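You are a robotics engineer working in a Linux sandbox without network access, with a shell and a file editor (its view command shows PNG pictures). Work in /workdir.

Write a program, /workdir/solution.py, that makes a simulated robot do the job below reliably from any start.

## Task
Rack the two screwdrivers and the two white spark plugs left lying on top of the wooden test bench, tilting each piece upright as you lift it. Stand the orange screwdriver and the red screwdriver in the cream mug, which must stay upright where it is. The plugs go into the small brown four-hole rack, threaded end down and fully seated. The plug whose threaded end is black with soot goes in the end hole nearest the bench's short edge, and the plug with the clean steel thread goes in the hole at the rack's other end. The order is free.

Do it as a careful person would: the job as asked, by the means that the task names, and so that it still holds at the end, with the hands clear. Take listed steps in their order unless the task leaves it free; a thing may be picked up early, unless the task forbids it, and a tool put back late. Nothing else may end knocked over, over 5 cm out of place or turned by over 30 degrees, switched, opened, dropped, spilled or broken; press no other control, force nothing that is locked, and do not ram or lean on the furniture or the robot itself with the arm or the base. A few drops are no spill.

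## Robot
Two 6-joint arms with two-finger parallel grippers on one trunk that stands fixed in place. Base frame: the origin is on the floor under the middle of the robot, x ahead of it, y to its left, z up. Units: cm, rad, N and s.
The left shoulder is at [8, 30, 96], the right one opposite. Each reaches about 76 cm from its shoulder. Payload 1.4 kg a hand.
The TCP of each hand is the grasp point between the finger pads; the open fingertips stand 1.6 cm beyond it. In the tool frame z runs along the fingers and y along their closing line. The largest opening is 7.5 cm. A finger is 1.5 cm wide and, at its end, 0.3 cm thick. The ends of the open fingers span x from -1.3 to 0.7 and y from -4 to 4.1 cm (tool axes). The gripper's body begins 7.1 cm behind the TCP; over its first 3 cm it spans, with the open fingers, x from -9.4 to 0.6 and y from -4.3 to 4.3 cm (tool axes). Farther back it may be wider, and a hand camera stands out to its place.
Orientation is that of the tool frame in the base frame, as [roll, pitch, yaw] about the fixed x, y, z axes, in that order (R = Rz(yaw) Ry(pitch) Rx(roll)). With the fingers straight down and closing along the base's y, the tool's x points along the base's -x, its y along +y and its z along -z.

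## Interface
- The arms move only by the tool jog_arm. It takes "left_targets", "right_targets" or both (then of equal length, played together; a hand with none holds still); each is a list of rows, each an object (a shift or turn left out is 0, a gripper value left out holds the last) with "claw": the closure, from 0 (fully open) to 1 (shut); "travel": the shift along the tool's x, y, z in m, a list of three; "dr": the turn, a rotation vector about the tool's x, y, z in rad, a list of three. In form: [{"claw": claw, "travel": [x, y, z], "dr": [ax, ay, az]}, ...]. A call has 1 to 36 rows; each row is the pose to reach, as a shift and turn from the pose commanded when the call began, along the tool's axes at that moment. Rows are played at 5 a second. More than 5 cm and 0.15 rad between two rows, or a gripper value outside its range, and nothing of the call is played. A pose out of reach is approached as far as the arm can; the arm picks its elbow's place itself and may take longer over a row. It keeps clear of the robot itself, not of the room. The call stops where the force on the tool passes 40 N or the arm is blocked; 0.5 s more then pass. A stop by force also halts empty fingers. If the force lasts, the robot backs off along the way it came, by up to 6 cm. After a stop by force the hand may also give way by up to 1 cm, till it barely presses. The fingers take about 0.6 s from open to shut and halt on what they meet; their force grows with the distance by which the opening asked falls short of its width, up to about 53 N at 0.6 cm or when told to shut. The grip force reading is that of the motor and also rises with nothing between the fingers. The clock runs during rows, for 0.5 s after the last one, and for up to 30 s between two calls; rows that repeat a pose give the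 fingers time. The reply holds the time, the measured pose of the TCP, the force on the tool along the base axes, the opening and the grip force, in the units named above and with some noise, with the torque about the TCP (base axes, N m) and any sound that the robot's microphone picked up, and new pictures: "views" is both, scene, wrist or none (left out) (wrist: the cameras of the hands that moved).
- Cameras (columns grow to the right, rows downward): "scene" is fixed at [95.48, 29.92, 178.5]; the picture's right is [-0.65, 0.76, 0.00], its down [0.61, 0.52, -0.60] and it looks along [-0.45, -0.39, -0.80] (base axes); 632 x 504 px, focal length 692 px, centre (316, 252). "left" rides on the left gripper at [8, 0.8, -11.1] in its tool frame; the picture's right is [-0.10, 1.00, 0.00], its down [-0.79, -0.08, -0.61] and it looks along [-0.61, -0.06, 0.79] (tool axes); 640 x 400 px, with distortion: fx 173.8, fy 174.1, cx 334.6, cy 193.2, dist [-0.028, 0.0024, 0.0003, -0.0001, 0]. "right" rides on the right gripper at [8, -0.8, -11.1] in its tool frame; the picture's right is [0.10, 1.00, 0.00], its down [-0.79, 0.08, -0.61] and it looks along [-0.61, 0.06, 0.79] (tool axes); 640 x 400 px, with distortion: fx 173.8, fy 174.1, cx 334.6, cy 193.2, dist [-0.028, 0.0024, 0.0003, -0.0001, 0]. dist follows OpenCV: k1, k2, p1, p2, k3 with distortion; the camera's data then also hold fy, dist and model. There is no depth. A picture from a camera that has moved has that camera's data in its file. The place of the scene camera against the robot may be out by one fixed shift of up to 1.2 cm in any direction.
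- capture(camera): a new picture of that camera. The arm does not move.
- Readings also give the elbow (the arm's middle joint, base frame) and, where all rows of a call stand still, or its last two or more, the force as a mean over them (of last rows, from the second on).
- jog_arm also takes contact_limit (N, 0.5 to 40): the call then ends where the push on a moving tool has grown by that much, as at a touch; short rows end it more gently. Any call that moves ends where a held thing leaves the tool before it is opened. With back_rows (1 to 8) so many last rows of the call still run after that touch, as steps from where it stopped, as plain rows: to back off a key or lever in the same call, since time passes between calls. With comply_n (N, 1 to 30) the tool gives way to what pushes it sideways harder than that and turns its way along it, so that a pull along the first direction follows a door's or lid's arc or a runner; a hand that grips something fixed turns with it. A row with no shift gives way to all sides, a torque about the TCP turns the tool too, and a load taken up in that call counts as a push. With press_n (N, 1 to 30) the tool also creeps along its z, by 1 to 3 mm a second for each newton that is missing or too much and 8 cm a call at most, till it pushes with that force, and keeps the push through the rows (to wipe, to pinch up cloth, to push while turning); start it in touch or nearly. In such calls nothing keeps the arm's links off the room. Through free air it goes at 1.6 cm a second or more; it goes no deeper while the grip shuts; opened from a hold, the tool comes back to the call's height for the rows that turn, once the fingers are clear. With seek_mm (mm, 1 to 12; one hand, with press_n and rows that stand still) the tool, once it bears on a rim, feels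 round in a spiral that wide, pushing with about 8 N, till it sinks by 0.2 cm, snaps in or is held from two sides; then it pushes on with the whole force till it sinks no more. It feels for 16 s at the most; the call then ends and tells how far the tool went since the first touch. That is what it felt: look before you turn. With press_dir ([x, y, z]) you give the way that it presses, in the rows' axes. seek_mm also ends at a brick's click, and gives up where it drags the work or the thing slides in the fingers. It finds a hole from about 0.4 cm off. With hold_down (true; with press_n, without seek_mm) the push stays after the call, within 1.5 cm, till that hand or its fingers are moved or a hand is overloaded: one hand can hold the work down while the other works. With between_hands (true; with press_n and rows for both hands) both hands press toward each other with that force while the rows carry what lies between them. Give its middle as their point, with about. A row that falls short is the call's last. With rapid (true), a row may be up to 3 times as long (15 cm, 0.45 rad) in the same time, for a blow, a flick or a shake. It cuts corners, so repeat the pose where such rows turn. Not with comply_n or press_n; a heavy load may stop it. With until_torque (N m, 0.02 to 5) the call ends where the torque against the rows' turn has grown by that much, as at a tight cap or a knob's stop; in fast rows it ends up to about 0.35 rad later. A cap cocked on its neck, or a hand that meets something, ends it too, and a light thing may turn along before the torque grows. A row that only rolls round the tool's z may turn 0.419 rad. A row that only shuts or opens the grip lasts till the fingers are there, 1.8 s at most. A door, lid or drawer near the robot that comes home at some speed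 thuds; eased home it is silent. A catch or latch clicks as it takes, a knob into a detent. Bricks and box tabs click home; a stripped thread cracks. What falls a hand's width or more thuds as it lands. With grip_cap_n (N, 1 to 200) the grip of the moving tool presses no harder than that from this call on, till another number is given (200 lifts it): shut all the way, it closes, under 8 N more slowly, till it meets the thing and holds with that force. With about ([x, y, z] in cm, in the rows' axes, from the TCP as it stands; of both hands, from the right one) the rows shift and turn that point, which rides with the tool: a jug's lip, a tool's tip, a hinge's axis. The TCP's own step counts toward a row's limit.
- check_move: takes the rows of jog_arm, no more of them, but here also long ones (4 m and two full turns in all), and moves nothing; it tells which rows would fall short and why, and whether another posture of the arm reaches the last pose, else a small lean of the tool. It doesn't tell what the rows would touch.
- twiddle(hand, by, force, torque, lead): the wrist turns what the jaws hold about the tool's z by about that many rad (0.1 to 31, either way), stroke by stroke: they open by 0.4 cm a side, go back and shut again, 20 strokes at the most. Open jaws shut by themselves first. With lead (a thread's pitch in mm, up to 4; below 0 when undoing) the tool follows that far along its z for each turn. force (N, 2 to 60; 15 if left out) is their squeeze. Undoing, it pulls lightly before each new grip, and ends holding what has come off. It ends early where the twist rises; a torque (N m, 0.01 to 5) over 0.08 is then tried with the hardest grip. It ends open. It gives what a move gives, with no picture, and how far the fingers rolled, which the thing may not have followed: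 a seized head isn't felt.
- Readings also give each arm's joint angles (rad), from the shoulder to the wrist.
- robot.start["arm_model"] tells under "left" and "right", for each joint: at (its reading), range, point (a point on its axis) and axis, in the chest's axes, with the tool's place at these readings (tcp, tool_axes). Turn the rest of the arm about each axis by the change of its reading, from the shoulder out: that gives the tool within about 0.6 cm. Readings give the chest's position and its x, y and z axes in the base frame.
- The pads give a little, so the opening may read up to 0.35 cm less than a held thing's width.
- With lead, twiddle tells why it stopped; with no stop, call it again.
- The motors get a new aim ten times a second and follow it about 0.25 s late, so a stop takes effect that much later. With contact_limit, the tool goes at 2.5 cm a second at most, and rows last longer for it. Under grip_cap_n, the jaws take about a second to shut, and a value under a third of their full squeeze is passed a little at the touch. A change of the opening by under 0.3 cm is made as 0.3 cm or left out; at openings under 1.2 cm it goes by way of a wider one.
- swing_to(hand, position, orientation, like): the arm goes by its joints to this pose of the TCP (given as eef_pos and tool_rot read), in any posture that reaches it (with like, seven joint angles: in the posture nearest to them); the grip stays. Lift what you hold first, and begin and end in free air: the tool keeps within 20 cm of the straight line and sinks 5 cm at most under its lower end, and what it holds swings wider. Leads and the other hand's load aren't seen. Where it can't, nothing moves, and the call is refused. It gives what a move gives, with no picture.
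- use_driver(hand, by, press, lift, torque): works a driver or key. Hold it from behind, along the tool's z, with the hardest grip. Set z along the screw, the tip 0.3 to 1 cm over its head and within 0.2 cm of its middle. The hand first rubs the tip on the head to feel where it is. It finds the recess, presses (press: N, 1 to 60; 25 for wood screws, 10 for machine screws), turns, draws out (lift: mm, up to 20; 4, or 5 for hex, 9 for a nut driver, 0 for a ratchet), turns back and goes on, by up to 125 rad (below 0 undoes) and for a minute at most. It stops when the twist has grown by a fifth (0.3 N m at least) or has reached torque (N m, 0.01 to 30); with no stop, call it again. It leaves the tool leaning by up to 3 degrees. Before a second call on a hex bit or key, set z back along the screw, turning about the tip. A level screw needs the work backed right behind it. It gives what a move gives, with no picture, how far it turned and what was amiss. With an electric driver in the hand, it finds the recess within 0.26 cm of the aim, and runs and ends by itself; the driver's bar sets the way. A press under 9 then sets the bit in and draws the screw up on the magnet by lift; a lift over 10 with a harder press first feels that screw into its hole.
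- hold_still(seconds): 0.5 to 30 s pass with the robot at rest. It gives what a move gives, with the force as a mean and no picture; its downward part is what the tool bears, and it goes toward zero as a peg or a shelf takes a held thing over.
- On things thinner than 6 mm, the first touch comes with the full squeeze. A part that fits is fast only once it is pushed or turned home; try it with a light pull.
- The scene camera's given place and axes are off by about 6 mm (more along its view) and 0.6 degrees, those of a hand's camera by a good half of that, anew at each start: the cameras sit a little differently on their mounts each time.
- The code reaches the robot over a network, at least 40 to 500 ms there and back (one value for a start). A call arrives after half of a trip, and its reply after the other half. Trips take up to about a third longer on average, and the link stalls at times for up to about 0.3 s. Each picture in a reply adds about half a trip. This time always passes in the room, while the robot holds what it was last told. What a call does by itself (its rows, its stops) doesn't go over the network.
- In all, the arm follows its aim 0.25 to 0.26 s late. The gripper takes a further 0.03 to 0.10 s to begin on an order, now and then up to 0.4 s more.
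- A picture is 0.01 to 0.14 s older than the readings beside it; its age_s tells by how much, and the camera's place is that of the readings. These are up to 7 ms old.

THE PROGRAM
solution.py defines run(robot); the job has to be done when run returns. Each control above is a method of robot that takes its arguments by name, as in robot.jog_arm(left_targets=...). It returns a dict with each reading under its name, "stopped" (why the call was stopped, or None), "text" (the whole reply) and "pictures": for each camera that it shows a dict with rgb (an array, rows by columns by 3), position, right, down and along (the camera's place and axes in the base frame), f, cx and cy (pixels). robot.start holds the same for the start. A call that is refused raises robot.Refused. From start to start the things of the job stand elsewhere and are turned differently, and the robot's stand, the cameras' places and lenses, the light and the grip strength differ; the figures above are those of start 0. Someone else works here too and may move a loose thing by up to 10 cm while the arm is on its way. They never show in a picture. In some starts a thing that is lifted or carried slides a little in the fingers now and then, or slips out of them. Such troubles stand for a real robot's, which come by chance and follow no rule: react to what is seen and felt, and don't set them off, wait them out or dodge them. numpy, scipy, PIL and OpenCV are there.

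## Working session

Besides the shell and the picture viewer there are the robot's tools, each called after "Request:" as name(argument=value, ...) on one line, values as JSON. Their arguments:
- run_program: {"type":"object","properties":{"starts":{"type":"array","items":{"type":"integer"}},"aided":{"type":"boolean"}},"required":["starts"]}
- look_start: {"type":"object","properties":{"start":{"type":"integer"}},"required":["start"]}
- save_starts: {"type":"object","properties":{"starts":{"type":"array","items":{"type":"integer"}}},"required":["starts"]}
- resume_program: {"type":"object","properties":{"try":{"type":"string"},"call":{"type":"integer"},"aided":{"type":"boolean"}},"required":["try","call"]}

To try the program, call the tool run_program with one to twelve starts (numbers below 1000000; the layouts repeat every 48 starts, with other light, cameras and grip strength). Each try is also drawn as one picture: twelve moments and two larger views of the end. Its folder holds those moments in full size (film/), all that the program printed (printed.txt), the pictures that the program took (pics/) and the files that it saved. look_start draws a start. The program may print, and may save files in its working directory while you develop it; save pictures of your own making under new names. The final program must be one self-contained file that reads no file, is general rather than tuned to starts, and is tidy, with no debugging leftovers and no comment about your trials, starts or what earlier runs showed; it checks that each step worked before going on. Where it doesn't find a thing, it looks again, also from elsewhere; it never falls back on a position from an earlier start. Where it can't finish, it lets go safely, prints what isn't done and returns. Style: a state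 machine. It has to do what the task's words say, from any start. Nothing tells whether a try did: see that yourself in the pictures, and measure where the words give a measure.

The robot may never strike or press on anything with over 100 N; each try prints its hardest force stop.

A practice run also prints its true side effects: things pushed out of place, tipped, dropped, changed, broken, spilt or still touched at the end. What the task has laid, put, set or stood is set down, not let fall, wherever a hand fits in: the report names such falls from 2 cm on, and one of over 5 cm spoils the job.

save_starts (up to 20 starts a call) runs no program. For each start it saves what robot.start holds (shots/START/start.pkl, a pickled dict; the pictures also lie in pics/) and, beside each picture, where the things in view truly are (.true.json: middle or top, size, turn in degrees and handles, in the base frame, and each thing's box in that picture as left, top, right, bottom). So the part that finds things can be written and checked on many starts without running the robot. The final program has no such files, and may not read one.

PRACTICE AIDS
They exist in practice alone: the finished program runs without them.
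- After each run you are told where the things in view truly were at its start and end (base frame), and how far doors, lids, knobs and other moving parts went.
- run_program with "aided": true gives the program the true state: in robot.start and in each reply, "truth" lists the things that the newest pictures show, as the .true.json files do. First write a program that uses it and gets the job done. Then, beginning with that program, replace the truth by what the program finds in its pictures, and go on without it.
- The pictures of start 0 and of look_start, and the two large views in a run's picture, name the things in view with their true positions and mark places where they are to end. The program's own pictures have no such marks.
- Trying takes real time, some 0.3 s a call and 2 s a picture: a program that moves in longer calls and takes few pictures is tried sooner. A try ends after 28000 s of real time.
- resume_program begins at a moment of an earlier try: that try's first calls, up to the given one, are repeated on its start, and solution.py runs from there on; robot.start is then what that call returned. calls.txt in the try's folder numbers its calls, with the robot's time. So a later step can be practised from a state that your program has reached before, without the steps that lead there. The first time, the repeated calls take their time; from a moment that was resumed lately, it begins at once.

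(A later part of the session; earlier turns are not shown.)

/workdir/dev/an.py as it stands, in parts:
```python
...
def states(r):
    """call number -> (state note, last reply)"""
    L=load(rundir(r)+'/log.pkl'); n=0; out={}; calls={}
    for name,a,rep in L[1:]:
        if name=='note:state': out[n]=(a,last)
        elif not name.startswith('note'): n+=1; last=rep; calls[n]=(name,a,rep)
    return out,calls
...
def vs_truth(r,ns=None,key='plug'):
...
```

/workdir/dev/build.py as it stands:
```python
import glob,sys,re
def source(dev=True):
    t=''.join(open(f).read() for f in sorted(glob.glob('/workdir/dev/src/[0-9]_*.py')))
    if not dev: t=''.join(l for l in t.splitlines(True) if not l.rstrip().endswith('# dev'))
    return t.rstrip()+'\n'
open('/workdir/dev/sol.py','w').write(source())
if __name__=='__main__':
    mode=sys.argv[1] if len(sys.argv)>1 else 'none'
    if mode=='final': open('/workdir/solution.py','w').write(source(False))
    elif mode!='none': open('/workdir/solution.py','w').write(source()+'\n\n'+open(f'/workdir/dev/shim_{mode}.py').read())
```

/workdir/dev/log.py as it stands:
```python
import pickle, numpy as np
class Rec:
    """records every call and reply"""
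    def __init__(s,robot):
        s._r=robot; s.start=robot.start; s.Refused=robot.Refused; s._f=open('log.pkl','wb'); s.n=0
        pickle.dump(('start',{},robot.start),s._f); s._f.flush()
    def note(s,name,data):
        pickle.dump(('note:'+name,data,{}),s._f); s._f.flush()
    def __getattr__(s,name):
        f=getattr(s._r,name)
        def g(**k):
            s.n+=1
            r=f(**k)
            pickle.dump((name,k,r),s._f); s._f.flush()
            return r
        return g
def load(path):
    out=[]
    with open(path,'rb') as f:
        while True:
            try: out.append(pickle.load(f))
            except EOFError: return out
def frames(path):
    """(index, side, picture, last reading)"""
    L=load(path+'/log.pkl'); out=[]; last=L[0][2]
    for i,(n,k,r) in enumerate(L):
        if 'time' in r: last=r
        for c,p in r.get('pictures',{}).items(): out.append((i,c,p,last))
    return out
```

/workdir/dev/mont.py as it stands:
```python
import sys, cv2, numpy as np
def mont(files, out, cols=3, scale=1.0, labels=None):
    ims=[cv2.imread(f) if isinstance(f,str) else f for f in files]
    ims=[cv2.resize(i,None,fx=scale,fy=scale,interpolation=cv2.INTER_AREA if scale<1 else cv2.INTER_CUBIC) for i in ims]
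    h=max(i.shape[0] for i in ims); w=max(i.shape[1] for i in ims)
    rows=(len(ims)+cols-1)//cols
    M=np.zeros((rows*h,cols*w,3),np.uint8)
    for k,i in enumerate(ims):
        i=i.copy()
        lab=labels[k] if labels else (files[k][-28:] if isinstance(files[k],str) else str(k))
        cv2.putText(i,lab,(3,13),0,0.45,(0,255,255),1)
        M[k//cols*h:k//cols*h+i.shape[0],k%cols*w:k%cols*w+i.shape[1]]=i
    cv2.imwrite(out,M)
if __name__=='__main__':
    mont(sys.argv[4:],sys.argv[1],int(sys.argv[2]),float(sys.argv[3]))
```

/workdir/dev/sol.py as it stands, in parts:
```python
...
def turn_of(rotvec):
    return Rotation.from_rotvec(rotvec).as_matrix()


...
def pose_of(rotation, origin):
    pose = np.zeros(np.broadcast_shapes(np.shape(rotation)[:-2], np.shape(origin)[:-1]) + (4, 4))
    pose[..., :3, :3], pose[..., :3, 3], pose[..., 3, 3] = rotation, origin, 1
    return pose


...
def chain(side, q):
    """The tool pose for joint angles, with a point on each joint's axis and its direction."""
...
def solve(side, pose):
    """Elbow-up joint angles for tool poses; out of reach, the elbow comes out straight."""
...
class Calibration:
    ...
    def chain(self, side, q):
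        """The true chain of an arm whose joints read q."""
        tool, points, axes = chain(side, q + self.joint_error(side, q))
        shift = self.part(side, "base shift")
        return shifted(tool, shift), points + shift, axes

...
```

Request:
run_program(starts=[11,12,13,14,15,16,17,18], aided=true)

```text
start 11: the program ran to its end; ended at 509 s after 228 calls; force stops 0; side effects: none; picture: runs/011_start11/film.png
truly, at the start (base frame, cm): spare spark plug middle [62.0, -1.0, 87.0], turned 1.0 degrees; fourth plug rack hole top [69.5, 17.0, 87.2], turned 0.0 degrees; short screwdriver middle [54.6, -6.5, 87.3], turned 88.0 degrees; mug middle [74.4, -3.8, 90.7], turned 3.0 degrees; short screwdriver middle [62.4, -15.9, 87.3], turned -121.0 degrees; fouled spark plug middle [50.0, 0.9, 87.0], turned 0.0 degrees; first plug rack hole top [54.5, 17.0, 87.2], turned 0.0 degrees; plug tester power switch middle [64.0, 35.9, 90.0], turned to -0.0 degrees (shut 0.0, open 50.0); plug tester spark button middle [72.0, 37.2, 91.2], slid to -0.0 (shut 0.0, open 0.5); hitch ball middle [77.0, 28.0, 91.4], turned 0.0 degrees
truly, at the end (base frame, cm): spare spark plug middle [69.3, 16.9, 91.3], turned 53.0 degrees; fourth plug rack hole top [69.5, 17.0, 87.2], turned 0.0 degrees; short screwdriver middle [73.4, -4.8, 94.2], turned 82.0 degrees; mug middle [74.4, -3.8, 90.7], turned 3.0 degrees; short screwdriver middle [70.7, -3.5, 94.8], turned 81.0 degrees; fouled spark plug middle [54.6, 17.1, 91.3], turned 114.0 degrees; first plug rack hole top [54.5, 17.0, 87.2], turned 0.0 degrees; plug tester blast button middle [56.0, 37.2, 91.2], slid to -0.0 (shut 0.0, open 0.5); plug tester power switch middle [64.0, 35.9,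 90.0], turned to -0.0 degrees (shut 0.0, open 50.0)
truly, parts that move: plug tester power switch turns from 0 (shut) to 50 (open) degrees: -0 at the start, -0 to -0 on the way, -0 at the end; plug tester spark button slides from 0 (shut) to 5 (open) mm: -0 at the start, -0 to -0 on the way, -0 at the end; plug tester blast button slides from 0 (shut) to 5 (open) mm: -0 at the start, -0 to -0 on the way, -0 at the end; test bench spark plug drawer slides from 0 (shut) to 359 (open) mm: 0 at the start, 0 to 0 on the way, 0 at the end; test bench lamp drawer slides from 0 (shut) to 359 (open) mm: 0 at the start, 0 to 0 on the way, 0 at the end; lamp tester circuit dial turns from 0 (shut) to 135 (open) degrees: 0 at the start, 0 to 0 on the way, 0 at the end; lamp tester power switch turns from 0 (shut) to 50 (open) degrees: -0 at the start, -0 to -0 on the way, -0 at the end
All four pieces are in place.

start 12: the program ran to its end; ended at 395 s after 180 calls; force stops 0; side effects: none; picture: runs/011_start12/film.png
truly, at the start (base frame, cm): spare spark plug middle [57.0, -1.0, 87.0], turned 1.0 degrees; fourth plug rack hole top [64.5, 17.0, 87.2], turned 0.0 degrees; short screwdriver middle [49.6, -6.5, 87.3], turned 88.0 degrees; mug middle [78.1, -1.8, 90.7], turned -42.0 degrees; short screwdriver middle [53.0, -18.1, 87.3], turned 135.0 degrees; fouled spark plug middle [45.0, 0.9, 87.0], turned 0.0 degrees; first plug rack hole top [49.5, 17.0, 87.2], turned 0.0 degrees; plug tester blast button middle [51.0, 37.2, 91.2], slid to -0.0 (shut 0.0, open 0.5); plug tester power switch middle [59.0, 35.9, 90.0], turned to -0.0 degrees (shut 0.0, open 50.0); plug tester spark button middle [67.0, 37.2, 91.2], slid to -0.0 (shut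 0.0, open 0.5); hitch ball middle [72.0, 28.0, 91.4], turned 0.0 degrees; test bench spark plug drawer middle [70.0, -3.7, 73.8], slid to 0.0 (shut 0.0, open 35.9)
truly, at the end (base frame, cm): spare spark plug middle [64.6, 17.2, 91.3], turned 107.0 degrees; fourth plug rack hole top [64.5, 17.0, 87.2], turned 0.0 degrees; short screwdriver middle [76.8, -2.3, 94.5], turned 145.0 degrees; mug middle [78.1, -1.8, 90.7], turned -42.0 degrees; short screwdriver middle [76.8, 0.7, 94.2], turned -168.0 degrees; fouled spark plug middle [49.7, 17.1, 91.3], turned 117.0 degrees; first plug rack hole top [49.5, 17.0, 87.2], turned 0.0 degrees; plug tester blast button middle [51.0, 37.2, 91.2], slid to -0.0 (shut 0.0, open 0.5); plug tester power switch middle [59.0, 35.9, 90.0], turned to -0.0 degrees (shut 0.0, open 50.0); plug tester spark button middle [67.0, 37.2, 91.2], slid to -0.0 (shut 0.0, open 0.5)
truly, parts that move: plug tester blast button slides from 0 (shut) to 5 (open) mm: -0 at the start, -0 to -0 on the way, -0 at the end; plug tester power switch turns from 0 (shut) to 50 (open) degrees: -0 at the start, -0 to -0 on the way, -0 at the end; plug tester spark button slides from 0 (shut) to 5 (open) mm: -0 at the start, -0 to -0 on the way, -0 at the end; test bench spark plug drawer slides from 0 (shut) to 359 (open) mm: 0 at the start, 0 to 0 on the way, 0 at the end; lamp tester circuit dial turns from 0 (shut) to 135 (open) degrees: 0 at the start, 0 to 0 on the way, 0 at the end; lamp tester power switch turns from 0 (shut) to 50 (open) degrees: -0 at the start, -0 to -0 on the way, -0 at the end
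All four pieces are in place.

start 13: the program ran to its end; ended at 857 s after 371 calls; force stops 0; side effects: none; picture: runs/011_start13/film.png
truly, at the start (base frame, cm): spare spark plug middle [62.0, -1.0, 87.0], turned 1.0 degrees; fourth plug rack hole top [69.5, 17.0, 87.2], turned 0.0 degrees; short screwdriver middle [54.6, -6.5, 87.3], turned 88.0 degrees; mug middle [73.9, 4.9, 90.7], turned 100.0 degrees; short screwdriver middle [58.7, -18.0, 87.3], turned 147.0 degrees; fouled spark plug middle [50.0, 0.9, 87.0], turned 0.0 degrees; first plug rack hole top [54.5, 17.0, 87.2], turned 0.0 degrees; plug tester blast button middle [56.0, 37.2, 91.2], slid to -0.0 (shut 0.0, open 0.5); plug tester power switch middle [64.0, 35.9, 90.0], turned to -0.0 degrees (shut 0.0, open 50.0); plug tester spark button middle [72.0, 37.2, 91.2], slid to -0.0 (shut 0.0, open 0.5); hitch ball middle [77.0, 28.0, 91.4], turned 0.0 degrees
truly, at the end (base frame, cm): spare spark plug middle [69.6, 17.0, 91.3], turned 41.0 degrees; fourth plug rack hole top [69.5, 17.0, 87.2], turned 0.0 degrees; short screwdriver middle [73.9, 2.0, 94.2], turned -49.0 degrees; mug middle [73.9, 4.9, 90.7], turned 100.0 degrees; short screwdriver middle [75.7, 4.4, 95.0], turned 72.0 degrees; fouled spark plug middle [52.7, 24.6, 90.1], turned 37.0 degrees; first plug rack hole top [54.5, 17.0, 87.2], turned 0.0 degrees; plug tester blast button middle [56.0, 37.2, 91.2], slid to -0.0 (shut 0.0, open 0.5); plug tester power switch middle [64.0, 35.9, 90.0], turned to -0.0 degrees (shut 0.0, open 50.0)
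truly, parts that move: plug tester blast button slides from 0 (shut) to 5 (open) mm: -0 at the start, -0 to -0 on the way, -0 at the end; plug tester power switch turns from 0 (shut) to 50 (open) degrees: -0 at the start, -0 to -0 on the way, -0 at the end; plug tester spark button slides from 0 (shut) to 5 (open) mm: -0 at the start, -0 to -0 on the way, -0 at the end; test bench spark plug drawer slides from 0 (shut) to 359 (open) mm: 0 at the start, 0 to 0 on the way, 0 at the end; test bench lamp drawer slides from 0 (shut) to 359 (open) mm: 0 at the start, 0 to 0 on the way, 0 at the end; lamp tester circuit dial turns from 0 (shut) to 135 (open) degrees: 0 at the start, 0 to 0 on the way, 0 at the end; lamp tester power switch turns from 0 (shut) to 50 (open) degrees: -0 at the start, -0 to -0 on the way, -0 at the end
carry was interrupted: stopped in row 5 (right hand): the held thing left the tool; the commanded pose is now the measured one
carry was interrupted: stopped in row 19 (right hand): the held thing left the tool; the commanded pose is now the measured one
carry was interrupted: stopped in row 9 (left hand): the held thing left the tool; the commanded pose is now the measured one
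carry was interrupted: stopped in row 5 (left hand): the held thing left the tool; the commanded pose is now the measured one
Not done: sooty plug

start 14: the program ran to its end; ended at 489 s after 193 calls; force stops 0; side effects: none; picture: runs/011_start14/film.png
truly, at the start (base frame, cm): spare spark plug middle [57.0, -1.1, 87.0], turned 0.0 degrees; fourth plug rack hole top [64.5, 17.0, 87.2], turned 0.0 degrees; short screwdriver middle [51.0, -6.1, 87.3], turned -173.0 degrees; mug middle [72.7, -19.0, 90.7], turned -165.0 degrees; short screwdriver middle [55.9, -21.7, 87.3], turned 97.0 degrees; fouled spark plug middle [45.0, 0.9, 87.0], turned 0.0 degrees; first plug rack hole top [49.5, 17.0, 87.2], turned 0.0 degrees; plug tester blast button middle [51.0, 37.2, 91.2], slid to -0.0 (shut 0.0, open 0.5); plug tester power switch middle [59.0, 35.9, 90.0], turned to -0.0 degrees (shut 0.0, open 50.0); plug tester spark button middle [67.0, 37.2, 91.2], slid to -0.0 (shut 0.0, open 0.5); hitch ball middle [72.0, 28.0, 91.4], turned 0.0 degrees; test bench spark plug drawer middle [70.0, -3.7, 73.8], slid to 0.0 (shut 0.0, open 35.9)
truly, at the end (base frame, cm): spare spark plug middle [64.7, 17.0, 91.3], turned 113.0 degrees; fourth plug rack hole top [64.5, 17.0, 87.2], turned 0.0 degrees; short screwdriver middle [75.2, -17.4, 94.2], turned 162.0 degrees; mug middle [72.7, -18.9, 90.7], turned -165.0 degrees; short screwdriver middle [73.3, -19.9, 94.9], turned 112.0 degrees; fouled spark plug middle [49.6, 16.9, 91.3], turned 98.0 degrees; first plug rack hole top [49.5, 17.0, 87.2], turned 0.0 degrees; plug tester blast button middle [51.0, 37.2, 91.2], slid to -0.0 (shut 0.0, open 0.5); plug tester power switch middle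 [59.0, 35.9, 90.0], turned to -0.0 degrees (shut 0.0, open 50.0); plug tester spark button middle [67.0, 37.2, 91.2], slid to -0.0 (shut 0.0, open 0.5)
truly, parts that move: plug tester blast button slides from 0 (shut) to 5 (open) mm: -0 at the start, -0 to -0 on the way, -0 at the end; plug tester power switch turns from 0 (shut) to 50 (open) degrees: -0 at the start, -0 to -0 on the way, -0 at the end; plug tester spark button slides from 0 (shut) to 5 (open) mm: -0 at the start, -0 to -0 on the way, -0 at the end; test bench spark plug drawer slides from 0 (shut) to 359 (open) mm: 0 at the start, 0 to 0 on the way, 0 at the end; lamp tester power switch turns from 0 (shut) to 50 (open) degrees: -0 at the start, -0 to -0 on the way, -0 at the end; lamp tester circuit dial turns from 0 (shut) to 135 (open) degrees: 0 at the start, 0 to 0 on the way, 0 at the end
All four pieces are in place.

start 15: the program ran to its end; ended at 662 s after 283 calls; force stops 0; side effects: none; picture: runs/011_start15/film.png
truly, at the start (base frame, cm): spare spark plug middle [57.0, -1.0, 87.0], turned 1.0 degrees; fourth plug rack hole top [64.5, 17.0, 87.2], turned 0.0 degrees; short screwdriver middle [49.6, -6.5, 87.3], turned 88.0 degrees; mug middle [67.1, 7.1, 90.7], turned 69.0 degrees; short screwdriver middle [60.9, -18.2, 87.3], turned -61.0 degrees; fouled spark plug middle [45.0, 0.9, 87.0], turned 0.0 degrees; first plug rack hole top [49.5, 17.0, 87.2], turned 0.0 degrees; plug tester blast button middle [51.0, 37.2, 91.2], slid to -0.0 (shut 0.0, open 0.5); plug tester power switch middle [59.0, 35.9, 90.0], turned to -0.0 degrees (shut 0.0, open 50.0); plug tester spark button middle [67.0, 37.2, 91.2], slid to -0.0 (shut 0.0, open 0.5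); hitch ball middle [72.0, 28.0, 91.4], turned 0.0 degrees; test bench spark plug drawer middle [70.0, -3.7, 73.8], slid to 0.0 (shut 0.0, open 35.9)
truly, at the end (base frame, cm): spare spark plug middle [64.5, 17.0, 91.3], turned -30.0 degrees; fourth plug rack hole top [64.5, 17.0, 87.2], turned 0.0 degrees; short screwdriver middle [67.3, 4.5, 94.2], turned 101.0 degrees; mug middle [67.1, 7.1, 90.7], turned 69.0 degrees; short screwdriver middle [65.5, 7.0, 94.6], turned 103.0 degrees; fouled spark plug middle [49.5, 17.3, 91.3], turned 103.0 degrees; first plug rack hole top [49.5, 17.0, 87.2], turned 0.0 degrees; plug tester blast button middle [51.0, 37.2, 91.2], slid to -0.0 (shut 0.0, open 0.5); plug tester power switch middle [59.0, 35.9, 90.0], turned to -0.0 degrees (shut 0.0, open 50.0); plug tester spark button middle [67.0, 37.2, 91.2], slid to -0.0 (shut 0.0, open 0.5)
truly, parts that move: plug tester blast button slides from 0 (shut) to 5 (open) mm: -0 at the start, -0 to -0 on the way, -0 at the end; plug tester power switch turns from 0 (shut) to 50 (open) degrees: -0 at the start, -0 to -0 on the way, -0 at the end; plug tester spark button slides from 0 (shut) to 5 (open) mm: -0 at the start, -0 to -0 on the way, -0 at the end; test bench spark plug drawer slides from 0 (shut) to 359 (open) mm: 0 at the start, 0 to 0 on the way, 0 at the end; test bench lamp drawer slides from 0 (shut) to 359 (open) mm: 0 at the start, 0 to 0 on the way, 0 at the end; lamp tester circuit dial turns from 0 (shut) to 135 (open) degrees: 0 at the start, 0 to 0 on the way, 0 at the end; lamp tester power switch turns from 0 (shut) to 50 (open) degrees: -0 at the start, -0 to -0 on the way, -0 at the end
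the clean plug stopped 1.0 cm short
the clean plug stopped 3.0 cm short
the clean plug stopped 1.1 cm short
the sooty plug stopped 0.5 cm short
All four pieces are in place.

start 16: the program ran to its end; ended at 452 s after 183 calls; force stops 0; side effects: none; picture: runs/011_start16/film.png
truly, at the start (base frame, cm): spare spark plug middle [57.0, -1.1, 87.0], turned 0.0 degrees; fourth plug rack hole top [64.5, 17.0, 87.2], turned 0.0 degrees; short screwdriver middle [47.6, -8.7, 87.3], turned 89.0 degrees; mug middle [79.5, -15.2, 90.7], turned -80.0 degrees; short screwdriver middle [53.4, -20.7, 87.3], turned 108.0 degrees; fouled spark plug middle [45.0, 0.9, 87.0], turned 0.0 degrees; first plug rack hole top [49.5, 17.0, 87.2], turned 0.0 degrees; plug tester blast button middle [51.0, 37.2, 91.2], slid to -0.0 (shut 0.0, open 0.5); plug tester power switch middle [59.0, 35.9, 90.0], turned to -0.0 degrees (shut 0.0, open 50.0); plug tester spark button middle [67.0, 37.2, 91.2], slid to -0.0 (shut 0.0, open 0.5); hitch ball middle [72.0, 28.0, 91.4], turned 0.0 degrees; test bench spark plug drawer middle [70.0, -3.7, 73.8], slid to 0.0 (shut 0.0, open 35.9)
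truly, at the end (base frame, cm): spare spark plug middle [64.6, 17.1, 91.3], turned 54.0 degrees; fourth plug rack hole top [64.5, 17.0, 87.2], turned 0.0 degrees; short screwdriver middle [78.8, -12.2, 94.2], turned 79.0 degrees; mug middle [79.5, -15.2, 90.7], turned -80.0 degrees; short screwdriver middle [79.0, -15.2, 95.0], turned -162.0 degrees; fouled spark plug middle [49.5, 17.2, 91.3], turned 98.0 degrees; first plug rack hole top [49.5, 17.0, 87.2], turned 0.0 degrees; plug tester blast button middle [51.0, 37.2, 91.2], slid to -0.0 (shut 0.0, open 0.5); plug tester power switch middle [59.0, 35.9, 90.0], turned to -0.0 degrees (shut 0.0, open 50.0); plug tester spark button middle [67.0, 37.2, 91.2], slid to -0.0 (shut 0.0, open 0.5)
truly, parts that move: plug tester blast button slides from 0 (shut) to 5 (open) mm: -0 at the start, -0 to -0 on the way, -0 at the end; plug tester power switch turns from 0 (shut) to 50 (open) degrees: -0 at the start, -0 to -0 on the way, -0 at the end; plug tester spark button slides from 0 (shut) to 5 (open) mm: -0 at the start, -0 to -0 on the way, -0 at the end; test bench spark plug drawer slides from 0 (shut) to 359 (open) mm: 0 at the start, 0 to 0 on the way, 0 at the end; test bench lamp drawer slides from 0 (shut) to 359 (open) mm: 0 at the start, 0 to 0 on the way, 0 at the end; lamp tester power switch turns from 0 (shut) to 50 (open) degrees: -0 at the start, -0 to -0 on the way, -0 at the end; lamp tester circuit dial turns from 0 (shut) to 135 (open) degrees: 0 at the start, 0 to 0 on the way, 0 at the end
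grip was interrupted: stopped in row 6 (right hand): the held thing left the tool; the commanded pose is now the measured one
All four pieces are in place.

start 17: the program ran to its end; ended at 458 s after 186 calls; force stops 0; side effects: none; picture: runs/011_start17/film.png
truly, at the start (base frame, cm): spare spark plug middle [57.0, -6.0, 87.0], turned 1.0 degrees; fourth plug rack hole top [64.5, 12.0, 87.2], turned 0.0 degrees; short screwdriver middle [49.6, -11.5, 87.3], turned 88.0 degrees; mug middle [70.7, -16.5, 90.7], turned -136.0 degrees; short screwdriver middle [52.4, -23.0, 87.3], turned 68.0 degrees; fouled spark plug middle [45.0, -4.1, 87.0], turned 0.0 degrees; first plug rack hole top [49.5, 12.0, 87.2], turned 0.0 degrees; plug tester power switch middle [59.0, 30.9, 90.0], turned to -0.0 degrees (shut 0.0, open 50.0); plug tester spark button middle [67.0, 32.2, 91.2], slid to -0.0 (shut 0.0, open 0.5); hitch ball middle [72.0, 23.0, 91.4], turned 0.0 degrees; test bench lamp drawer middle [70.0, -8.7, 63.3], slid to 0.0 (shut 0.0, open 35.9)
truly, at the end (base frame, cm): spare spark plug middle [64.4, 12.2, 91.3], turned 114.0 degrees; fourth plug rack hole top [64.5, 12.0, 87.2], turned 0.0 degrees; short screwdriver middle [71.0, -16.8, 95.0], turned -70.0 degrees; mug middle [70.7, -16.6, 90.7], turned -136.0 degrees; short screwdriver middle [72.5, -14.2, 94.2], turned 90.0 degrees; fouled spark plug middle [49.7, 12.1, 91.3], turned 96.0 degrees; first plug rack hole top [49.5, 12.0, 87.2], turned 0.0 degrees; plug tester blast button middle [51.0, 32.2, 91.2], slid to -0.0 (shut 0.0, open 0.5); plug tester power switch middle [59.0, 30.9, 90.0], turned to -0.0 degrees (shut 0.0, open 50.0); plug tester spark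 button middle [67.0, 32.2, 91.2], slid to -0.0 (shut 0.0, open 0.5)
truly, parts that move: plug tester power switch turns from 0 (shut) to 50 (open) degrees: -0 at the start, -0 to -0 on the way, -0 at the end; plug tester spark button slides from 0 (shut) to 5 (open) mm: -0 at the start, -0 to -0 on the way, -0 at the end; test bench lamp drawer slides from 0 (shut) to 359 (open) mm: 0 at the start, 0 to 0 on the way, 0 at the end; plug tester blast button slides from 0 (shut) to 5 (open) mm: -0 at the start, -0 to -0 on the way, -0 at the end; lamp tester power switch turns from 0 (shut) to 50 (open) degrees: -0 at the start, -0 to -0 on the way, -0 at the end; lamp tester circuit dial turns from 0 (shut) to 135 (open) degrees: 0 at the start, 0 to 0 on the way, 0 at the end
carry was interrupted: stopped in row 6 (right hand): the held thing left the tool; the commanded pose is now the measured one
All four pieces are in place.

start 18: the program ran to its end; ended at 474 s after 186 calls; force stops 0; side effects: none; picture: runs/011_start18/film.png
truly, at the start (base frame, cm): spare spark plug middle [57.0, -6.0, 87.0], turned 1.0 degrees; fourth plug rack hole top [64.5, 12.0, 87.2], turned 0.0 degrees; short screwdriver middle [49.6, -11.5, 87.3], turned 88.0 degrees; mug middle [75.3, -3.9, 90.7], turned 4.0 degrees; short screwdriver middle [52.5, -20.0, 87.3], turned 90.0 degrees; fouled spark plug middle [45.0, -4.1, 87.0], turned 0.0 degrees; first plug rack hole top [49.5, 12.0, 87.2], turned 0.0 degrees; plug tester blast button middle [51.0, 32.2, 91.2], slid to -0.0 (shut 0.0, open 0.5); plug tester power switch middle [59.0, 30.9, 90.0], turned to -0.0 degrees (shut 0.0, open 50.0); plug tester spark button middle [67.0, 32.2,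 91.2], slid to -0.0 (shut 0.0, open 0.5); hitch ball middle [72.0, 23.0, 91.4], turned 0.0 degrees; test bench lamp drawer middle [70.0, -8.7, 63.3], slid to 0.0 (shut 0.0, open 35.9)
truly, at the end (base frame, cm): spare spark plug middle [64.3, 12.0, 91.3], turned 114.0 degrees; fourth plug rack hole top [64.5, 12.0, 87.2], turned 0.0 degrees; short screwdriver middle [74.5, -4.6, 94.2], turned 54.0 degrees; mug middle [75.3, -3.9, 90.7], turned 4.0 degrees; short screwdriver middle [73.4, -1.9, 95.1], turned 128.0 degrees; fouled spark plug middle [49.5, 12.1, 91.3], turned 98.0 degrees; first plug rack hole top [49.5, 12.0, 87.2], turned 0.0 degrees; plug tester blast button middle [51.0, 32.2, 91.2], slid to -0.0 (shut 0.0, open 0.5); plug tester power switch middle [59.0, 30.9, 90.0], turned to -0.0 degrees (shut 0.0, open 50.0); plug tester spark button middle [67.0, 32.2, 91.2], slid to -0.0 (shut 0.0, open 0.5)
truly, parts that move: plug tester blast button slides from 0 (shut) to 5 (open) mm: -0 at the start, -0 to -0 on the way, -0 at the end; plug tester power switch turns from 0 (shut) to 50 (open) degrees: -0 at the start, -0 to -0 on the way, -0 at the end; plug tester spark button slides from 0 (shut) to 5 (open) mm: -0 at the start, -0 to -0 on the way, -0 at the end; test bench lamp drawer slides from 0 (shut) to 359 (open) mm: 0 at the start, 0 to 0 on the way, 0 at the end; lamp tester power switch turns from 0 (shut) to 50 (open) degrees: -0 at the start, -0 to -0 on the way, -0 at the end; lamp tester circuit dial turns from 0 (shut) to 135 (open) degrees: 0 at the start, 0 to 0 on the way, 0 at the end
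All four pieces are in place.
```

```bash
cd /workdir/runs/011_start13; grep -E "^[0-9]+ (grasp|width|setdown|short|sunk|STATE (recover|search))" notes.txt | cut -c1-150; tail -22 notes.txt | cut -c1-230
```

```text
29 grasp orange screwdriver right 10.15 [0.81 0.   0.59] [-0.44  0.   10.67] 5.20
38 width 2.88
40 setdown False 10.18 [ 45.5 -26.5  87.4] [0. 1. 0.]
45 sunk -0.03
45 short [ 0.1   0.1  -0.03]
52 grasp orange screwdriver right 0.66 [ 1.   -0.   -0.03] [-0.48  0.   13.24] 5.20
59 width 2.90
61 setdown True 0.33 [73.78  5.95 87.3 ] [-0.   -0.42  0.91]
62 STATE recover orange screwdriver right
67 grasp orange screwdriver right 0.08 [ 0.98 -0.   -0.21] [-0.57 -0.   13.41] 5.20
74 width 2.93
76 setdown True 0.11 [73.78  5.98 87.3 ] [-0.   -0.42  0.91]
85 setdown True 0.00 [73.82  6.02 87.3 ] [-0.   -0.42  0.91]
99 sunk -0.24
99 short [ 0.09  0.04 -0.24]
106 grasp red screwdriver right 12.70 [0.81 0.   0.59] [-0.44  0.   10.67] 5.20
114 width 2.90
116 setdown False 12.67 [42.39 -3.59 87.4 ] [0.26 0.97 0.  ]
122 sunk -0.05
122 short [ 0.02  0.04 -0.05]
129 grasp red screwdriver left 2.53 [ 0.99 -0.    0.14] [-0.5   0.   13.06] 5.20
138 width 2.90
140 setdown True 2.51 [73.93  3.85 87.3 ] [0.08 0.14 0.99]
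146 sunk 0.14
146 short [-0.    0.18  0.14]
154 grasp clean plug right 18.50 [ 0.74  0.33 -0.59] [-1.26 -0.56  4.33] 3.00
161 width 1.95
163 setdown False 9.57 [52.83 -8.21 87.14] [-0.97 -0.26  0.  ]
168 sunk 0.07
168 short [0.19 0.06 0.07]
175 grasp clean plug left 0.60 [ 0.81  0.   -0.59] [-0.88  0.    6.05] 3.80
185 width 1.16
187 setdown True 0.00 [68.93 17.52 87.2 ] [0. 0. 1.]
201 sunk 0.34
202 sunk 0.48
203 sunk 0.34
203 short [ 0.58 -0.25  0.34]
210 grasp sooty plug right 3.52 [ 0.86 -0.   -0.52] [-0.89  0.    5.96] 3.80
218 width 1.16
220 setdown True 0.00 [53.93 17.53 87.2 ] [0. 0. 1.]
221 STATE recover sooty plug right
226 grasp clean plug left 0.00 [ 0.66 -0.55 -0.52] [-0.49  0.41  5.96] 3.80
236 width 0.84
238 setdown True 0.00 [68.93 17.52 87.2 ] [0. 0. 1.]
239 STATE recover clean plug left
244 grasp clean plug left 9.00 [ 0.81  0.   -0.59] [-0.7   0.    4.33] 3.80
251 width 2.23
253 setdown False 9.00 [52.33 10.5  87.14] [-0.87 -0.5   0.  ]
258 sunk 0.13
258 short [ 0.26 -0.2   0.13]
265 grasp clean plug left 0.00 [ 0.9   0.   -0.44] [-0.9   0.    5.87] 3.80
273 width 1.15
275 setdown True 0.00 [68.93 17.52 87.2 ] [0. 0. 1.]
284 sunk -0.10
284 short [ 0.06  0.05 -0.1 ]
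291 grasp sooty plug left 13.87 [ 0.94 -0.27 -0.21] [-1.18  0.34  4.  ] 3.00
299 width 1.95
301 setdown False 9.00 [55.33 24.21 87.23] [-0.97  0.26  0.  ]
308 sunk 0.38
309 sunk 0.26
310 sunk 0.35
310 short [ 0.32 -0.06  0.35]
317 grasp clean plug left 0.00 [ 0.69 -0.58 -0.44] [-0.49  0.41  5.87] 3.80
322 grasp sooty plug left 0.00 [ 0.9  -0.   -0.44] [-0.76 -0.    6.41] 3.80
331 width 1.11
333 setdown True 0.00 [53.93 17.53 87.2 ] [0. 0. 1.]
334 STATE recover sooty plug left
339 grasp clean plug left 0.00 [ 0.69 -0.58 -0.44] [-0.49  0.41  5.87] 3.80
349 width 1.13
351 setdown True 0.00 [68.93 17.52 87.2 ] [0. 0. 1.]
359 sunk -0.09
359 short [ 0.03  0.13 -0.09]
366 STATE search clean plug left
366 1 [[[74.20 6.40 87.30] 1.02] [[76.70 2.70 86.70] 0.50]]
366 0 [[[73.60 5.00 87.10] 1.02] [[73.70 3.10 86.80] 0.89] [[72.20 6.40 87.70] 0.78]]
366 2 [[[68.90 17.50 87.20] 1.10] [[69.70 15.30 87.00] 0.77] [[53.00 24.00 87.00] 0.94] [[69.40 15.70 87.00] 0.71] [[48.20 31.50 87.00] 0.64] [[47.10 31.70 87.00] 0.55] [[66.00 24.00 87.00] 0.73]]
366 shades [None None]
366 cpu 140.84 [[ora [74.2  6.4 87.3] True] [red [73.6  5.  87.1] True] [cle [68.9 17.5 87.2] True] [soo [69.7 15.3 87. ] False]]
366 STATE choose clean plug left
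366 STATE search clean plug left
368 bench True [0.81 24.70] [ 0.07  0.05 -0.19] [-0.08  0.02  0.05]
368 mug [73.79  3.66 95.5 ] [0.76 0.70 0.91]
368 1 [[[74.20 6.40 87.30] 1.02] [[76.80 2.70 86.60] 0.50] [[73.30 6.00 86.70] 0.78]]
368 0 [[[73.60 4.90 87.10] 1.01] [[73.70 3.10 86.70] 0.89] [[72.40 7.10 87.90] 0.81] [[75.30 5.40 87.30] 0.41]]
368 2 [[[68.90 17.50 87.40] 1.18] [[69.70 15.30 87.00] 0.77] [[53.70 23.30 87.00] 0.80] [[69.40 15.70 87.00] 0.71] [[48.20 31.50 87.00] 0.67] [[47.20 31.70 87.00] 0.60] [[66.50 23.90 87.00] 0.63] [[53.70 23.20 87.00] 0.78]]
368 shades [None None]
368 cpu 142.82 [[ora [74.2  6.4 87.3] True] [red [73.6  4.9 87.1] True] [cle [68.9 17.5 87.4] True] [soo [69.7 15.3 87. ] False]]
368 STATE look clean plug right
371 mug [73.79  3.65 95.5 ] [0.75 0.91]
371 1 [[[74.20 6.40 87.30] 1.02] [[76.90 2.50 86.80] 0.49]]
371 0 [[[73.60 4.90 87.10] 1.01] [[73.70 3.20 86.80] 0.89] [[74.40 6.70 87.20] 0.68]]
371 2 [[[68.90 17.60 87.40] 1.24] [[69.70 15.30 87.00] 0.77] [[53.00 24.10 87.00] 0.93] [[69.40 15.70 87.00] 0.72] [[47.20 31.80 87.00] 0.64] [[47.20 31.80 87.00] 0.64] [[66.40 24.10 87.00] 0.64]]
371 shades [None None]
371 cpu 143.61 [[ora [74.2  6.4 87.3] True] [red [73.6  4.9 87.1] True] [cle [68.9 17.6 87.4] True] [soo [69.7 15.3 87. ] False]]
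371 STATE choose clean plug right
```

View /workdir/runs/011_start13/film.png

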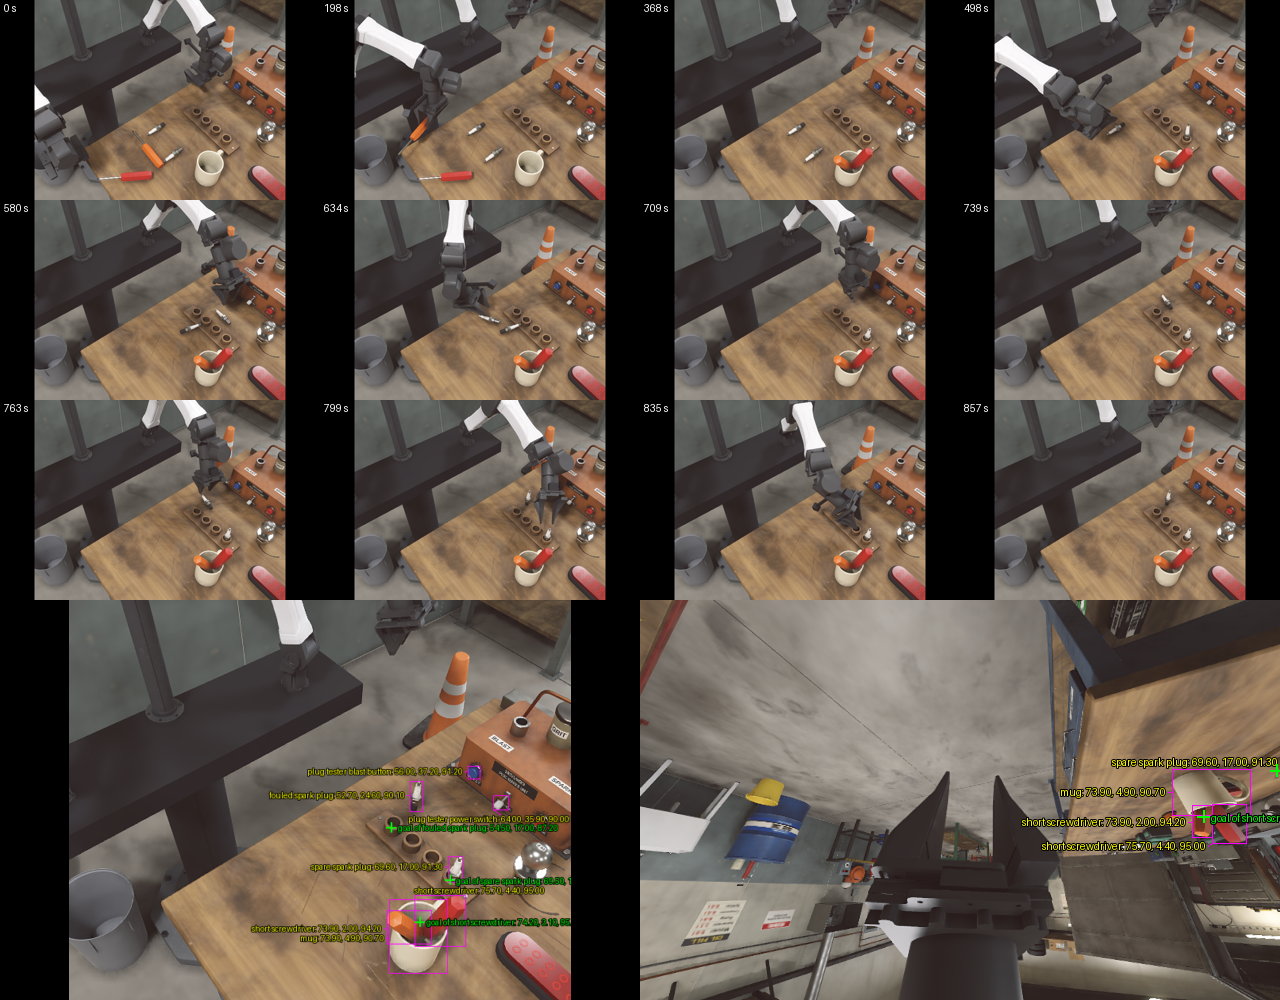

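```bash
cd /workdir/dev; cat > /tmp/a.py <<'E'
import sys; sys.path.insert(0,'/workdir/dev')
from an import *
S,C=states('011_start13')
vs_truth('011_start13',[n for n in S if 187<=n<=226 or 275<=n<=292 or 312<=n<=340],'clean')
E
python /tmp/a.py | cut -c1-140; grep -E "^(18[7-9]|19[0-9]|20[0-9]) (off|settle|held|bench|sunk)" ../runs/011_start13/notes.txt | cut -c1-120; echo;  grep -E "^(7[6-9]|8[0-9]|9[0-9]) (off|held|bench|sunk|mug)" ../runs/011_start13/notes.txt | cut -c1-120
```

```text
187 clean  mine [48.81 -9.07 91.86] tilt 90 | true-mine [ 0.49 -0.43 -0.06] tilt 90 size [2.4, 2.0, 8.2] [90.7, 92.8]
190 clean  mine [69.15 17.44 98.18] tilt 3 | true-mine [ 0.65 -0.54  0.02] tilt 3 size [2.4, 2.0, 8.2] [94.1, 102.4]
195 clean  mine [69.15 17.4  95.63] tilt 1 | true-mine [ 0.65 -0.6   0.07] tilt 1 size [2.4, 2.0, 8.2] [91.6, 99.8]
200 clean  mine [68.89 17.43 95.46] tilt 0 | true-mine [ 0.61 -0.53  0.04] tilt 1 size [2.4, 2.0, 8.2] [91.3, 99.6]
207 clean  mine [68.4  17.93 91.43] tilt 19 | true-mine [ 0.4  -0.33 -0.13] tilt 21 size [2.4, 2.0, 8.2] [87.0, 95.5]
210 clean  mine [68.72 17.51 91.65] tilt 6 | true-mine [ 0.08  0.09 -0.35] tilt 21 size [2.4, 2.0, 8.2] [87.0, 95.5]
213 clean  mine [68.39 17.96 91.35] tilt 22 | true-mine [ 0.41 -0.36 -0.05] tilt 21 size [2.4, 2.0, 8.2] [87.0, 95.5]
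215 clean  mine [68.5  17.85 91.7 ] tilt 17 | true-mine [ 0.3  -0.25 -0.4 ] tilt 21 size [2.4, 2.0, 8.2] [87.0, 95.5]
220 clean  mine [68.5  17.85 91.7 ] tilt 17 | true-mine [ 0.3  -0.25 -0.4 ] tilt 21 size [2.4, 2.0, 8.2] [87.0, 95.5]
226 clean  mine [68.77 17.4  91.88] tilt 6 | true-mine [ 0.03  0.2  -0.58] tilt 21 size [2.4, 2.0, 8.2] [87.0, 95.5]
275 clean  mine [48.75  8.53 91.49] tilt 90 | true-mine [ 0.55 -0.53  0.01] tilt 90 size [2.4, 2.0, 8.2] [89.9, 93.0]
278 clean  mine [68.79 17.62 98.13] tilt 3 | true-mine [ 0.51 -0.62 -0.03] tilt 2 size [2.4, 2.0, 8.2] [94.0, 102.3]
283 clean  mine [68.9  17.6  95.24] tilt 0 | true-mine [ 0.5  -0.6   0.06] tilt 0 size [2.4, 2.0, 8.2] [91.1, 99.4]
288 clean  mine [69.06 17.45 91.42] tilt 5 | true-mine [ 0.44 -0.45 -0.12] tilt 0 size [2.4, 2.0, 8.2] [87.2, 95.4]
291 clean  mine [69.02 17.58 91.44] tilt 1 | true-mine [ 0.48 -0.58 -0.14] tilt 0 size [2.4, 2.0, 8.2] [87.2, 95.4]
314 clean  mine [68.96 17.54 91.75] tilt 2 | true-mine [ 0.54 -0.54 -0.45] tilt 0 size [2.4, 2.0, 8.2] [87.2, 95.4]
317 clean  mine [68.96 17.54 91.75] tilt 2 | true-mine [ 0.54 -0.54 -0.45] tilt 0 size [2.4, 2.0, 8.2] [87.2, 95.4]
320 clean  mine [68.94 17.57 91.7 ] tilt 3 | true-mine [ 0.56 -0.57 -0.4 ] tilt 0 size [2.4, 2.0, 8.2] [87.2, 95.4]
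322 clean  mine [68.97 17.58 91.49] tilt 3 | true-mine [ 0.53 -0.58 -0.19] tilt 0 size [2.4, 2.0, 8.2] [87.2, 95.4]
325 clean  mine [68.97 17.53 91.77] tilt 2 | true-mine [ 0.53 -0.53 -0.47] tilt 0 size [2.4, 2.0, 8.2] [87.2, 95.4]
327 clean  mine [68.99 17.48 91.92] tilt 3 | true-mine [ 0.51 -0.48 -0.62] tilt 0 size [2.4, 2.0, 8.2] [87.2, 95.4]
333 clean  mine [68.99 17.48 91.92] tilt 3 | true-mine [ 0.51 -0.48 -0.62] tilt 0 size [2.4, 2.0, 8.2] [87.2, 95.4]
339 clean  mine [69.   17.46 91.92] tilt 3 | true-mine [ 0.5  -0.46 -0.62] tilt 0 size [2.4, 2.0, 8.2] [87.2, 95.4]
187 bench True [0.73 28.69] [-0.03  0.04 -0.  ] [ 0.03  0.04 -0.14]
187 held [0.07 0.05 0.1 ] 0.26
190 bench True [0.66 16.65] [-0.44  0.09  0.05] [ 0.07 -0.13  0.06]
190 held [0.07 0.03 0.03] 0.13
190 off [ 0.41 -0.11  2.99]
191 settle [-0.09  0.09 -0.31]
192 settle [0.4  0.04 1.2 ]
193 settle [-0.28  0.16 -1.1 ]
195 bench True [0.67 17.00] [-0.04  0.05 -0.06] [ 0.05 -0.04  0.01]
195 held [ 0.06  0.01 -0.  ] 0.08
195 off [ 0.27 -0.13  0.43]
196 settle [0.13 0.12 0.23]
197 settle [ 0.07  0.1  -0.2 ]
198 settle [0.14 0.09 0.15]
200 bench True [0.65 16.95] [ 0.02  0.05 -0.01] [ 0.03  0.01 -0.09]
200 held [ 0.15  0.03 -0.01] 0.15
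200 off [-0.05 -0.1   0.26]
201 sunk 0.34
202 sunk 0.48
203 sunk 0.34
207 bench True [0.66 17.86] [-0.16  0.22 -0.06] [ 0.05 -0.16 -0.07]

76 bench True [0.78 24.56] [-0.07  0.04  0.04] [-0.    0.02 -0.06]
76 held [-0.02  0.12 -0.07] 0.47
76 mug [73.78  3.66 95.5 ] [0.72 0.07 0.82]
79 bench False [0.78 24.56] [-0.07  0.04  0.04] [-0.    0.02 -0.06]
79 held [-0.04 -0.09 -0.02] 0.37
79 mug [73.81  3.67 95.5 ] [0.72 0.14 0.85]
79 off [-0.47 -0.19  3.02]
83 bench False [0.00 0.00] [-0.07  0.04  0.04] [-0.    0.02 -0.06]
83 held [-0.9 -0.  -0.3] 0.93
83 mug [73.82  3.69 95.5 ] [0.77 0.00 0.88]
83 off [-0.94 -0.24 -0.77]
85 bench False [0.00 0.00] [-0.07  0.04  0.04] [-0.    0.02 -0.06]
85 held [-0.26 -0.01 -0.77] 0.82
85 mug [73.82  3.7  95.5 ] [0.78 0.04 0.89]
87 bench False [0.00 0.00] [-0.07  0.04  0.04] [-0.    0.02 -0.06]
87 held [0.57 0.09 1.05] 1.20
87 mug [73.81  3.68 95.5 ] [0.76 0.08 0.86]
87 off [ 0.5  -0.33  4.72]
91 bench False [0.00 0.00] [-0.07  0.04  0.04] [-0.    0.02 -0.06]
91 held [-0.38 -0.01 -0.81] 0.91
91 mug [73.82  3.69 95.5 ] [0.77 0.06 0.87]
91 off [-0.39  0.32 -0.5 ]
93 bench False [0.00 0.00] [-0.07  0.04  0.04] [-0.    0.02 -0.06]
93 held [ 0.18 -0.    0.79] 0.86
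93 mug [73.81  3.68 95.5 ] [0.77 0.04 0.87]
93 off [ 0.05 -0.19  1.09]
95 bench False [0.00 0.00] [-0.07  0.04  0.04] [-0.    0.02 -0.06]
95 held [-0.35 -0.07 -0.89] 0.96
95 mug [73.82  3.7  95.5 ] [0.78 0.06 0.88]
95 off [-0.42  0.17 -1.2 ]
97 bench False [0.00 0.00] [-0.07  0.04  0.04] [-0.    0.02 -0.06]
97 held [0.23 0.06 0.88] 0.94
97 mug [73.82  3.69 95.5 ] [0.78 0.05 0.88]
97 off [ 0.15 -0.24  0.85]
99 sunk -0.24
```

```bash
cd /workdir/dev; cat log.py | head -40; cat > /tmp/a.py <<'E'
import sys; sys.path.insert(0,'/workdir/dev')
from an import *
def track(r,side,lo,hi,key=None):
    S,C=states(r); aim=None
    for n in sorted(C):
        name,a,rep=C[n]
        if name=='swing_to' and a['hand']==side: aim=np.delete(np.array(a['like']),2); 
        q=np.delete(np.array(rep[side+'_joint angles']),2) if side+'_joint angles' in rep else None
        if name=='jog_arm' and side+'_targets' in a and aim is not None:
            row=a[side+'_targets'][-1]
            T=chain(side,aim)[0]@pose_of(turn_of(np.array(row.get('dr',[0,0,0.]))),100*np.array(row.get('travel',[0,0,0.])))
            aim=solve(side,T)
            if rep['stopped']: aim=q
        if lo<=n<=hi and name=='jog_arm':
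            t=[t for t in rep.get('truth',[]) if key and key in t['name'] and 'centre' in t]
            print(n,'rows',len(a.get(side+'_targets',[])),'q',np.round(q*1000),'aim-q',np.round((aim-q)*1000),'F',np.array(rep[side+'_force']),[(x['centre'],x['tilt']) for x in t])
if __name__=='__main__': track(sys.argv[1],sys.argv[2],int(sys.argv[3]),int(sys.argv[4]),sys.argv[5] if len(sys.argv)>5 else None)
E
cp /tmp/a.py track.py; python track.py 011_start13 left 187 207 spare
```

```text
import pickle, numpy as np
class Rec:
    """records every call and reply"""
    def __init__(s,robot):
        s._r=robot; s.start=robot.start; s.Refused=robot.Refused; s._f=open('log.pkl','wb'); s.n=0
        pickle.dump(('start',{},robot.start),s._f); s._f.flush()
    def note(s,name,data):
        pickle.dump(('note:'+name,data,{}),s._f); s._f.flush()
    def __getattr__(s,name):
        f=getattr(s._r,name)
        def g(**k):
            s.n+=1
            r=f(**k)
            pickle.dump((name,k,r),s._f); s._f.flush()
            return r
        return g
def load(path):
    out=[]
    with open(path,'rb') as f:
        while True:
            try: out.append(pickle.load(f))
            except EOFError: return out
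def frames(path):
    """(index, side, picture, last reading)"""
    L=load(path+'/log.pkl'); out=[]; last=L[0][2]
    for i,(n,k,r) in enumerate(L):
        if 'time' in r: last=r
        for c,p in r.get('pictures',{}).items(): out.append((i,c,p,last))
    return out
187 rows 1 q [  997.   990.   796.  1075.  2145. -1878.] aim-q [  0. -15. -13.   2.   6.  -6.] F [ 5.4 -7.3 -0.5] [([49.3, -9.5, 91.8], 90)]
188 rows 25 q [ 199.  754.  878.  496. 1340. -274.] aim-q [  1. -15.  -6. -15.  -7.   6.] F [ 8.  -1.9  1.3] [([68.2, 14.7, 100.4], 9)]
189 rows 6 q [ 134.  819.  859.  450. 1274. -133.] aim-q [ -1.  -1.  12. -15.  -7.   2.] F [-1.4  0.1  0.1] [([69.8, 16.9, 98.2], 3)]
190 rows 1 q [ 134.  820.  859.  450. 1274. -133.] aim-q [ -1.  -2.  12. -15.  -7.   2.] F [-0.2 -0.2 -0.3] [([69.8, 16.9, 98.2], 3)]
191 rows 3 q [ 134.  850.  883.  438. 1272. -136.] aim-q [ -2.   7.   5. -12.  -6.  -4.] F [0.5 0.1 1.4] [([69.7, 16.9, 95.6], 1)]
192 rows 3 q [ 134.  852.  922.  422. 1272. -134.] aim-q [ -3.  -3. -31.   5.  -6.  -5.] F [-2.   0.7 -1. ] [([69.2, 16.9, 94.0], 2)]
193 rows 4 q [ 134.  846.  869.  442. 1269. -138.] aim-q [-3. -6. -1. -7. -3. -3.] F [12.2 -1.4  2.4] [([69.8, 16.8, 96.2], 1)]
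194 rows 4 q [ 133.  850.  883.  431. 1269. -138.] aim-q [-2.  8. -2. -7.  2.  1.] F [2.  0.1 1.1] [([69.8, 16.8, 95.7], 1)]
195 rows 1 q [ 133.  850.  883.  431. 1269. -138.] aim-q [-2.  8. -2. -7.  2.  1.] F [ 1.4 -0.4  0.6] [([69.8, 16.8, 95.7], 1)]
196 rows 3 q [ 134.  850.  897.  435. 1271. -136.] aim-q [ -3.  -9. -10.  -3.   1.  -1.] F [-2.2  0.1 -2.7] [([69.5, 16.9, 95.0], 1)]
197 rows 3 q [ 133.  848.  887.  442. 1269. -136.] aim-q [ -2.  -7.  -7. -14.  -1.  -3.] F [-3.2 -0.3 -1.8] [([69.5, 16.9, 95.3], 1)]
198 rows 3 q [ 133.  850.  894.  438. 1269. -136.] aim-q [ -2.  -0.  -8. -13.   3.  -3.] F [-5.5  0.5 -2.3] [([69.5, 16.9, 95.1], 1)]
199 rows 3 q [ 133.  848.  883.  445. 1269. -136.] aim-q [ -2.  -7.  -0. -21.   3.  -3.] F [-1.7  0.2 -1.2] [([69.5, 16.9, 95.5], 1)]
200 rows 1 q [ 133.  848.  883.  445. 1269. -136.] aim-q [ -2.  -7.  -0. -21.   3.  -3.] F [-0.6 -0.1 -1.4] [([69.5, 16.9, 95.5], 1)]
201 rows 9 q [ 133.  857. 1025.  284. 1267. -136.] aim-q [ -1.   2.  10. -17.   3.  -1.] F [ 5.5 -0.5  4.4] [([69.9, 16.8, 91.8], 1)]
202 rows 4 q [ 131.  848. 1042.  267. 1267. -134.] aim-q [  0. -13.   7. -16.   7.  -3.] F [ 2.7 -0.4  1.6] [([69.9, 16.8, 91.8], 1)]
203 rows 5 q [ 133.  848. 1056.  241. 1265. -136.] aim-q [ -0.  17.   9. -11.   9.  -3.] F [ 3.4 -0.3  4.6] [([70.0, 16.7, 91.8], 1)]
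204 rows 6 q [ 134.  850. 1065.  232. 1274. -138.] aim-q [-1. 15.  0. -2. -0. -1.] F [-2.5 -0.2  0.7] [([68.8, 17.6, 91.3], 21)]
205 rows 3 q [ 134.  850. 1065.  232. 1274. -138.] aim-q [-1. 15.  0. -2. -0. -1.] F [-2.1  0.2  1.6] [([68.8, 17.6, 91.3], 21)]
206 rows 6 q [ 105.  644. 1246.  246. 1253. -152.] aim-q [ -2. -12.  -8.  21.  -7.  -6.] F [ 6.4 -0.1 -0.3] [([68.8, 17.6, 91.3], 21)]
207 rows 1 q [ 105.  644. 1246.  246. 1253. -152.] aim-q [ -2. -12.  -8.  21.  -7.  -6.] F [ 5.4 -0.9  1. ] [([68.8, 17.6, 91.3], 21)]
```

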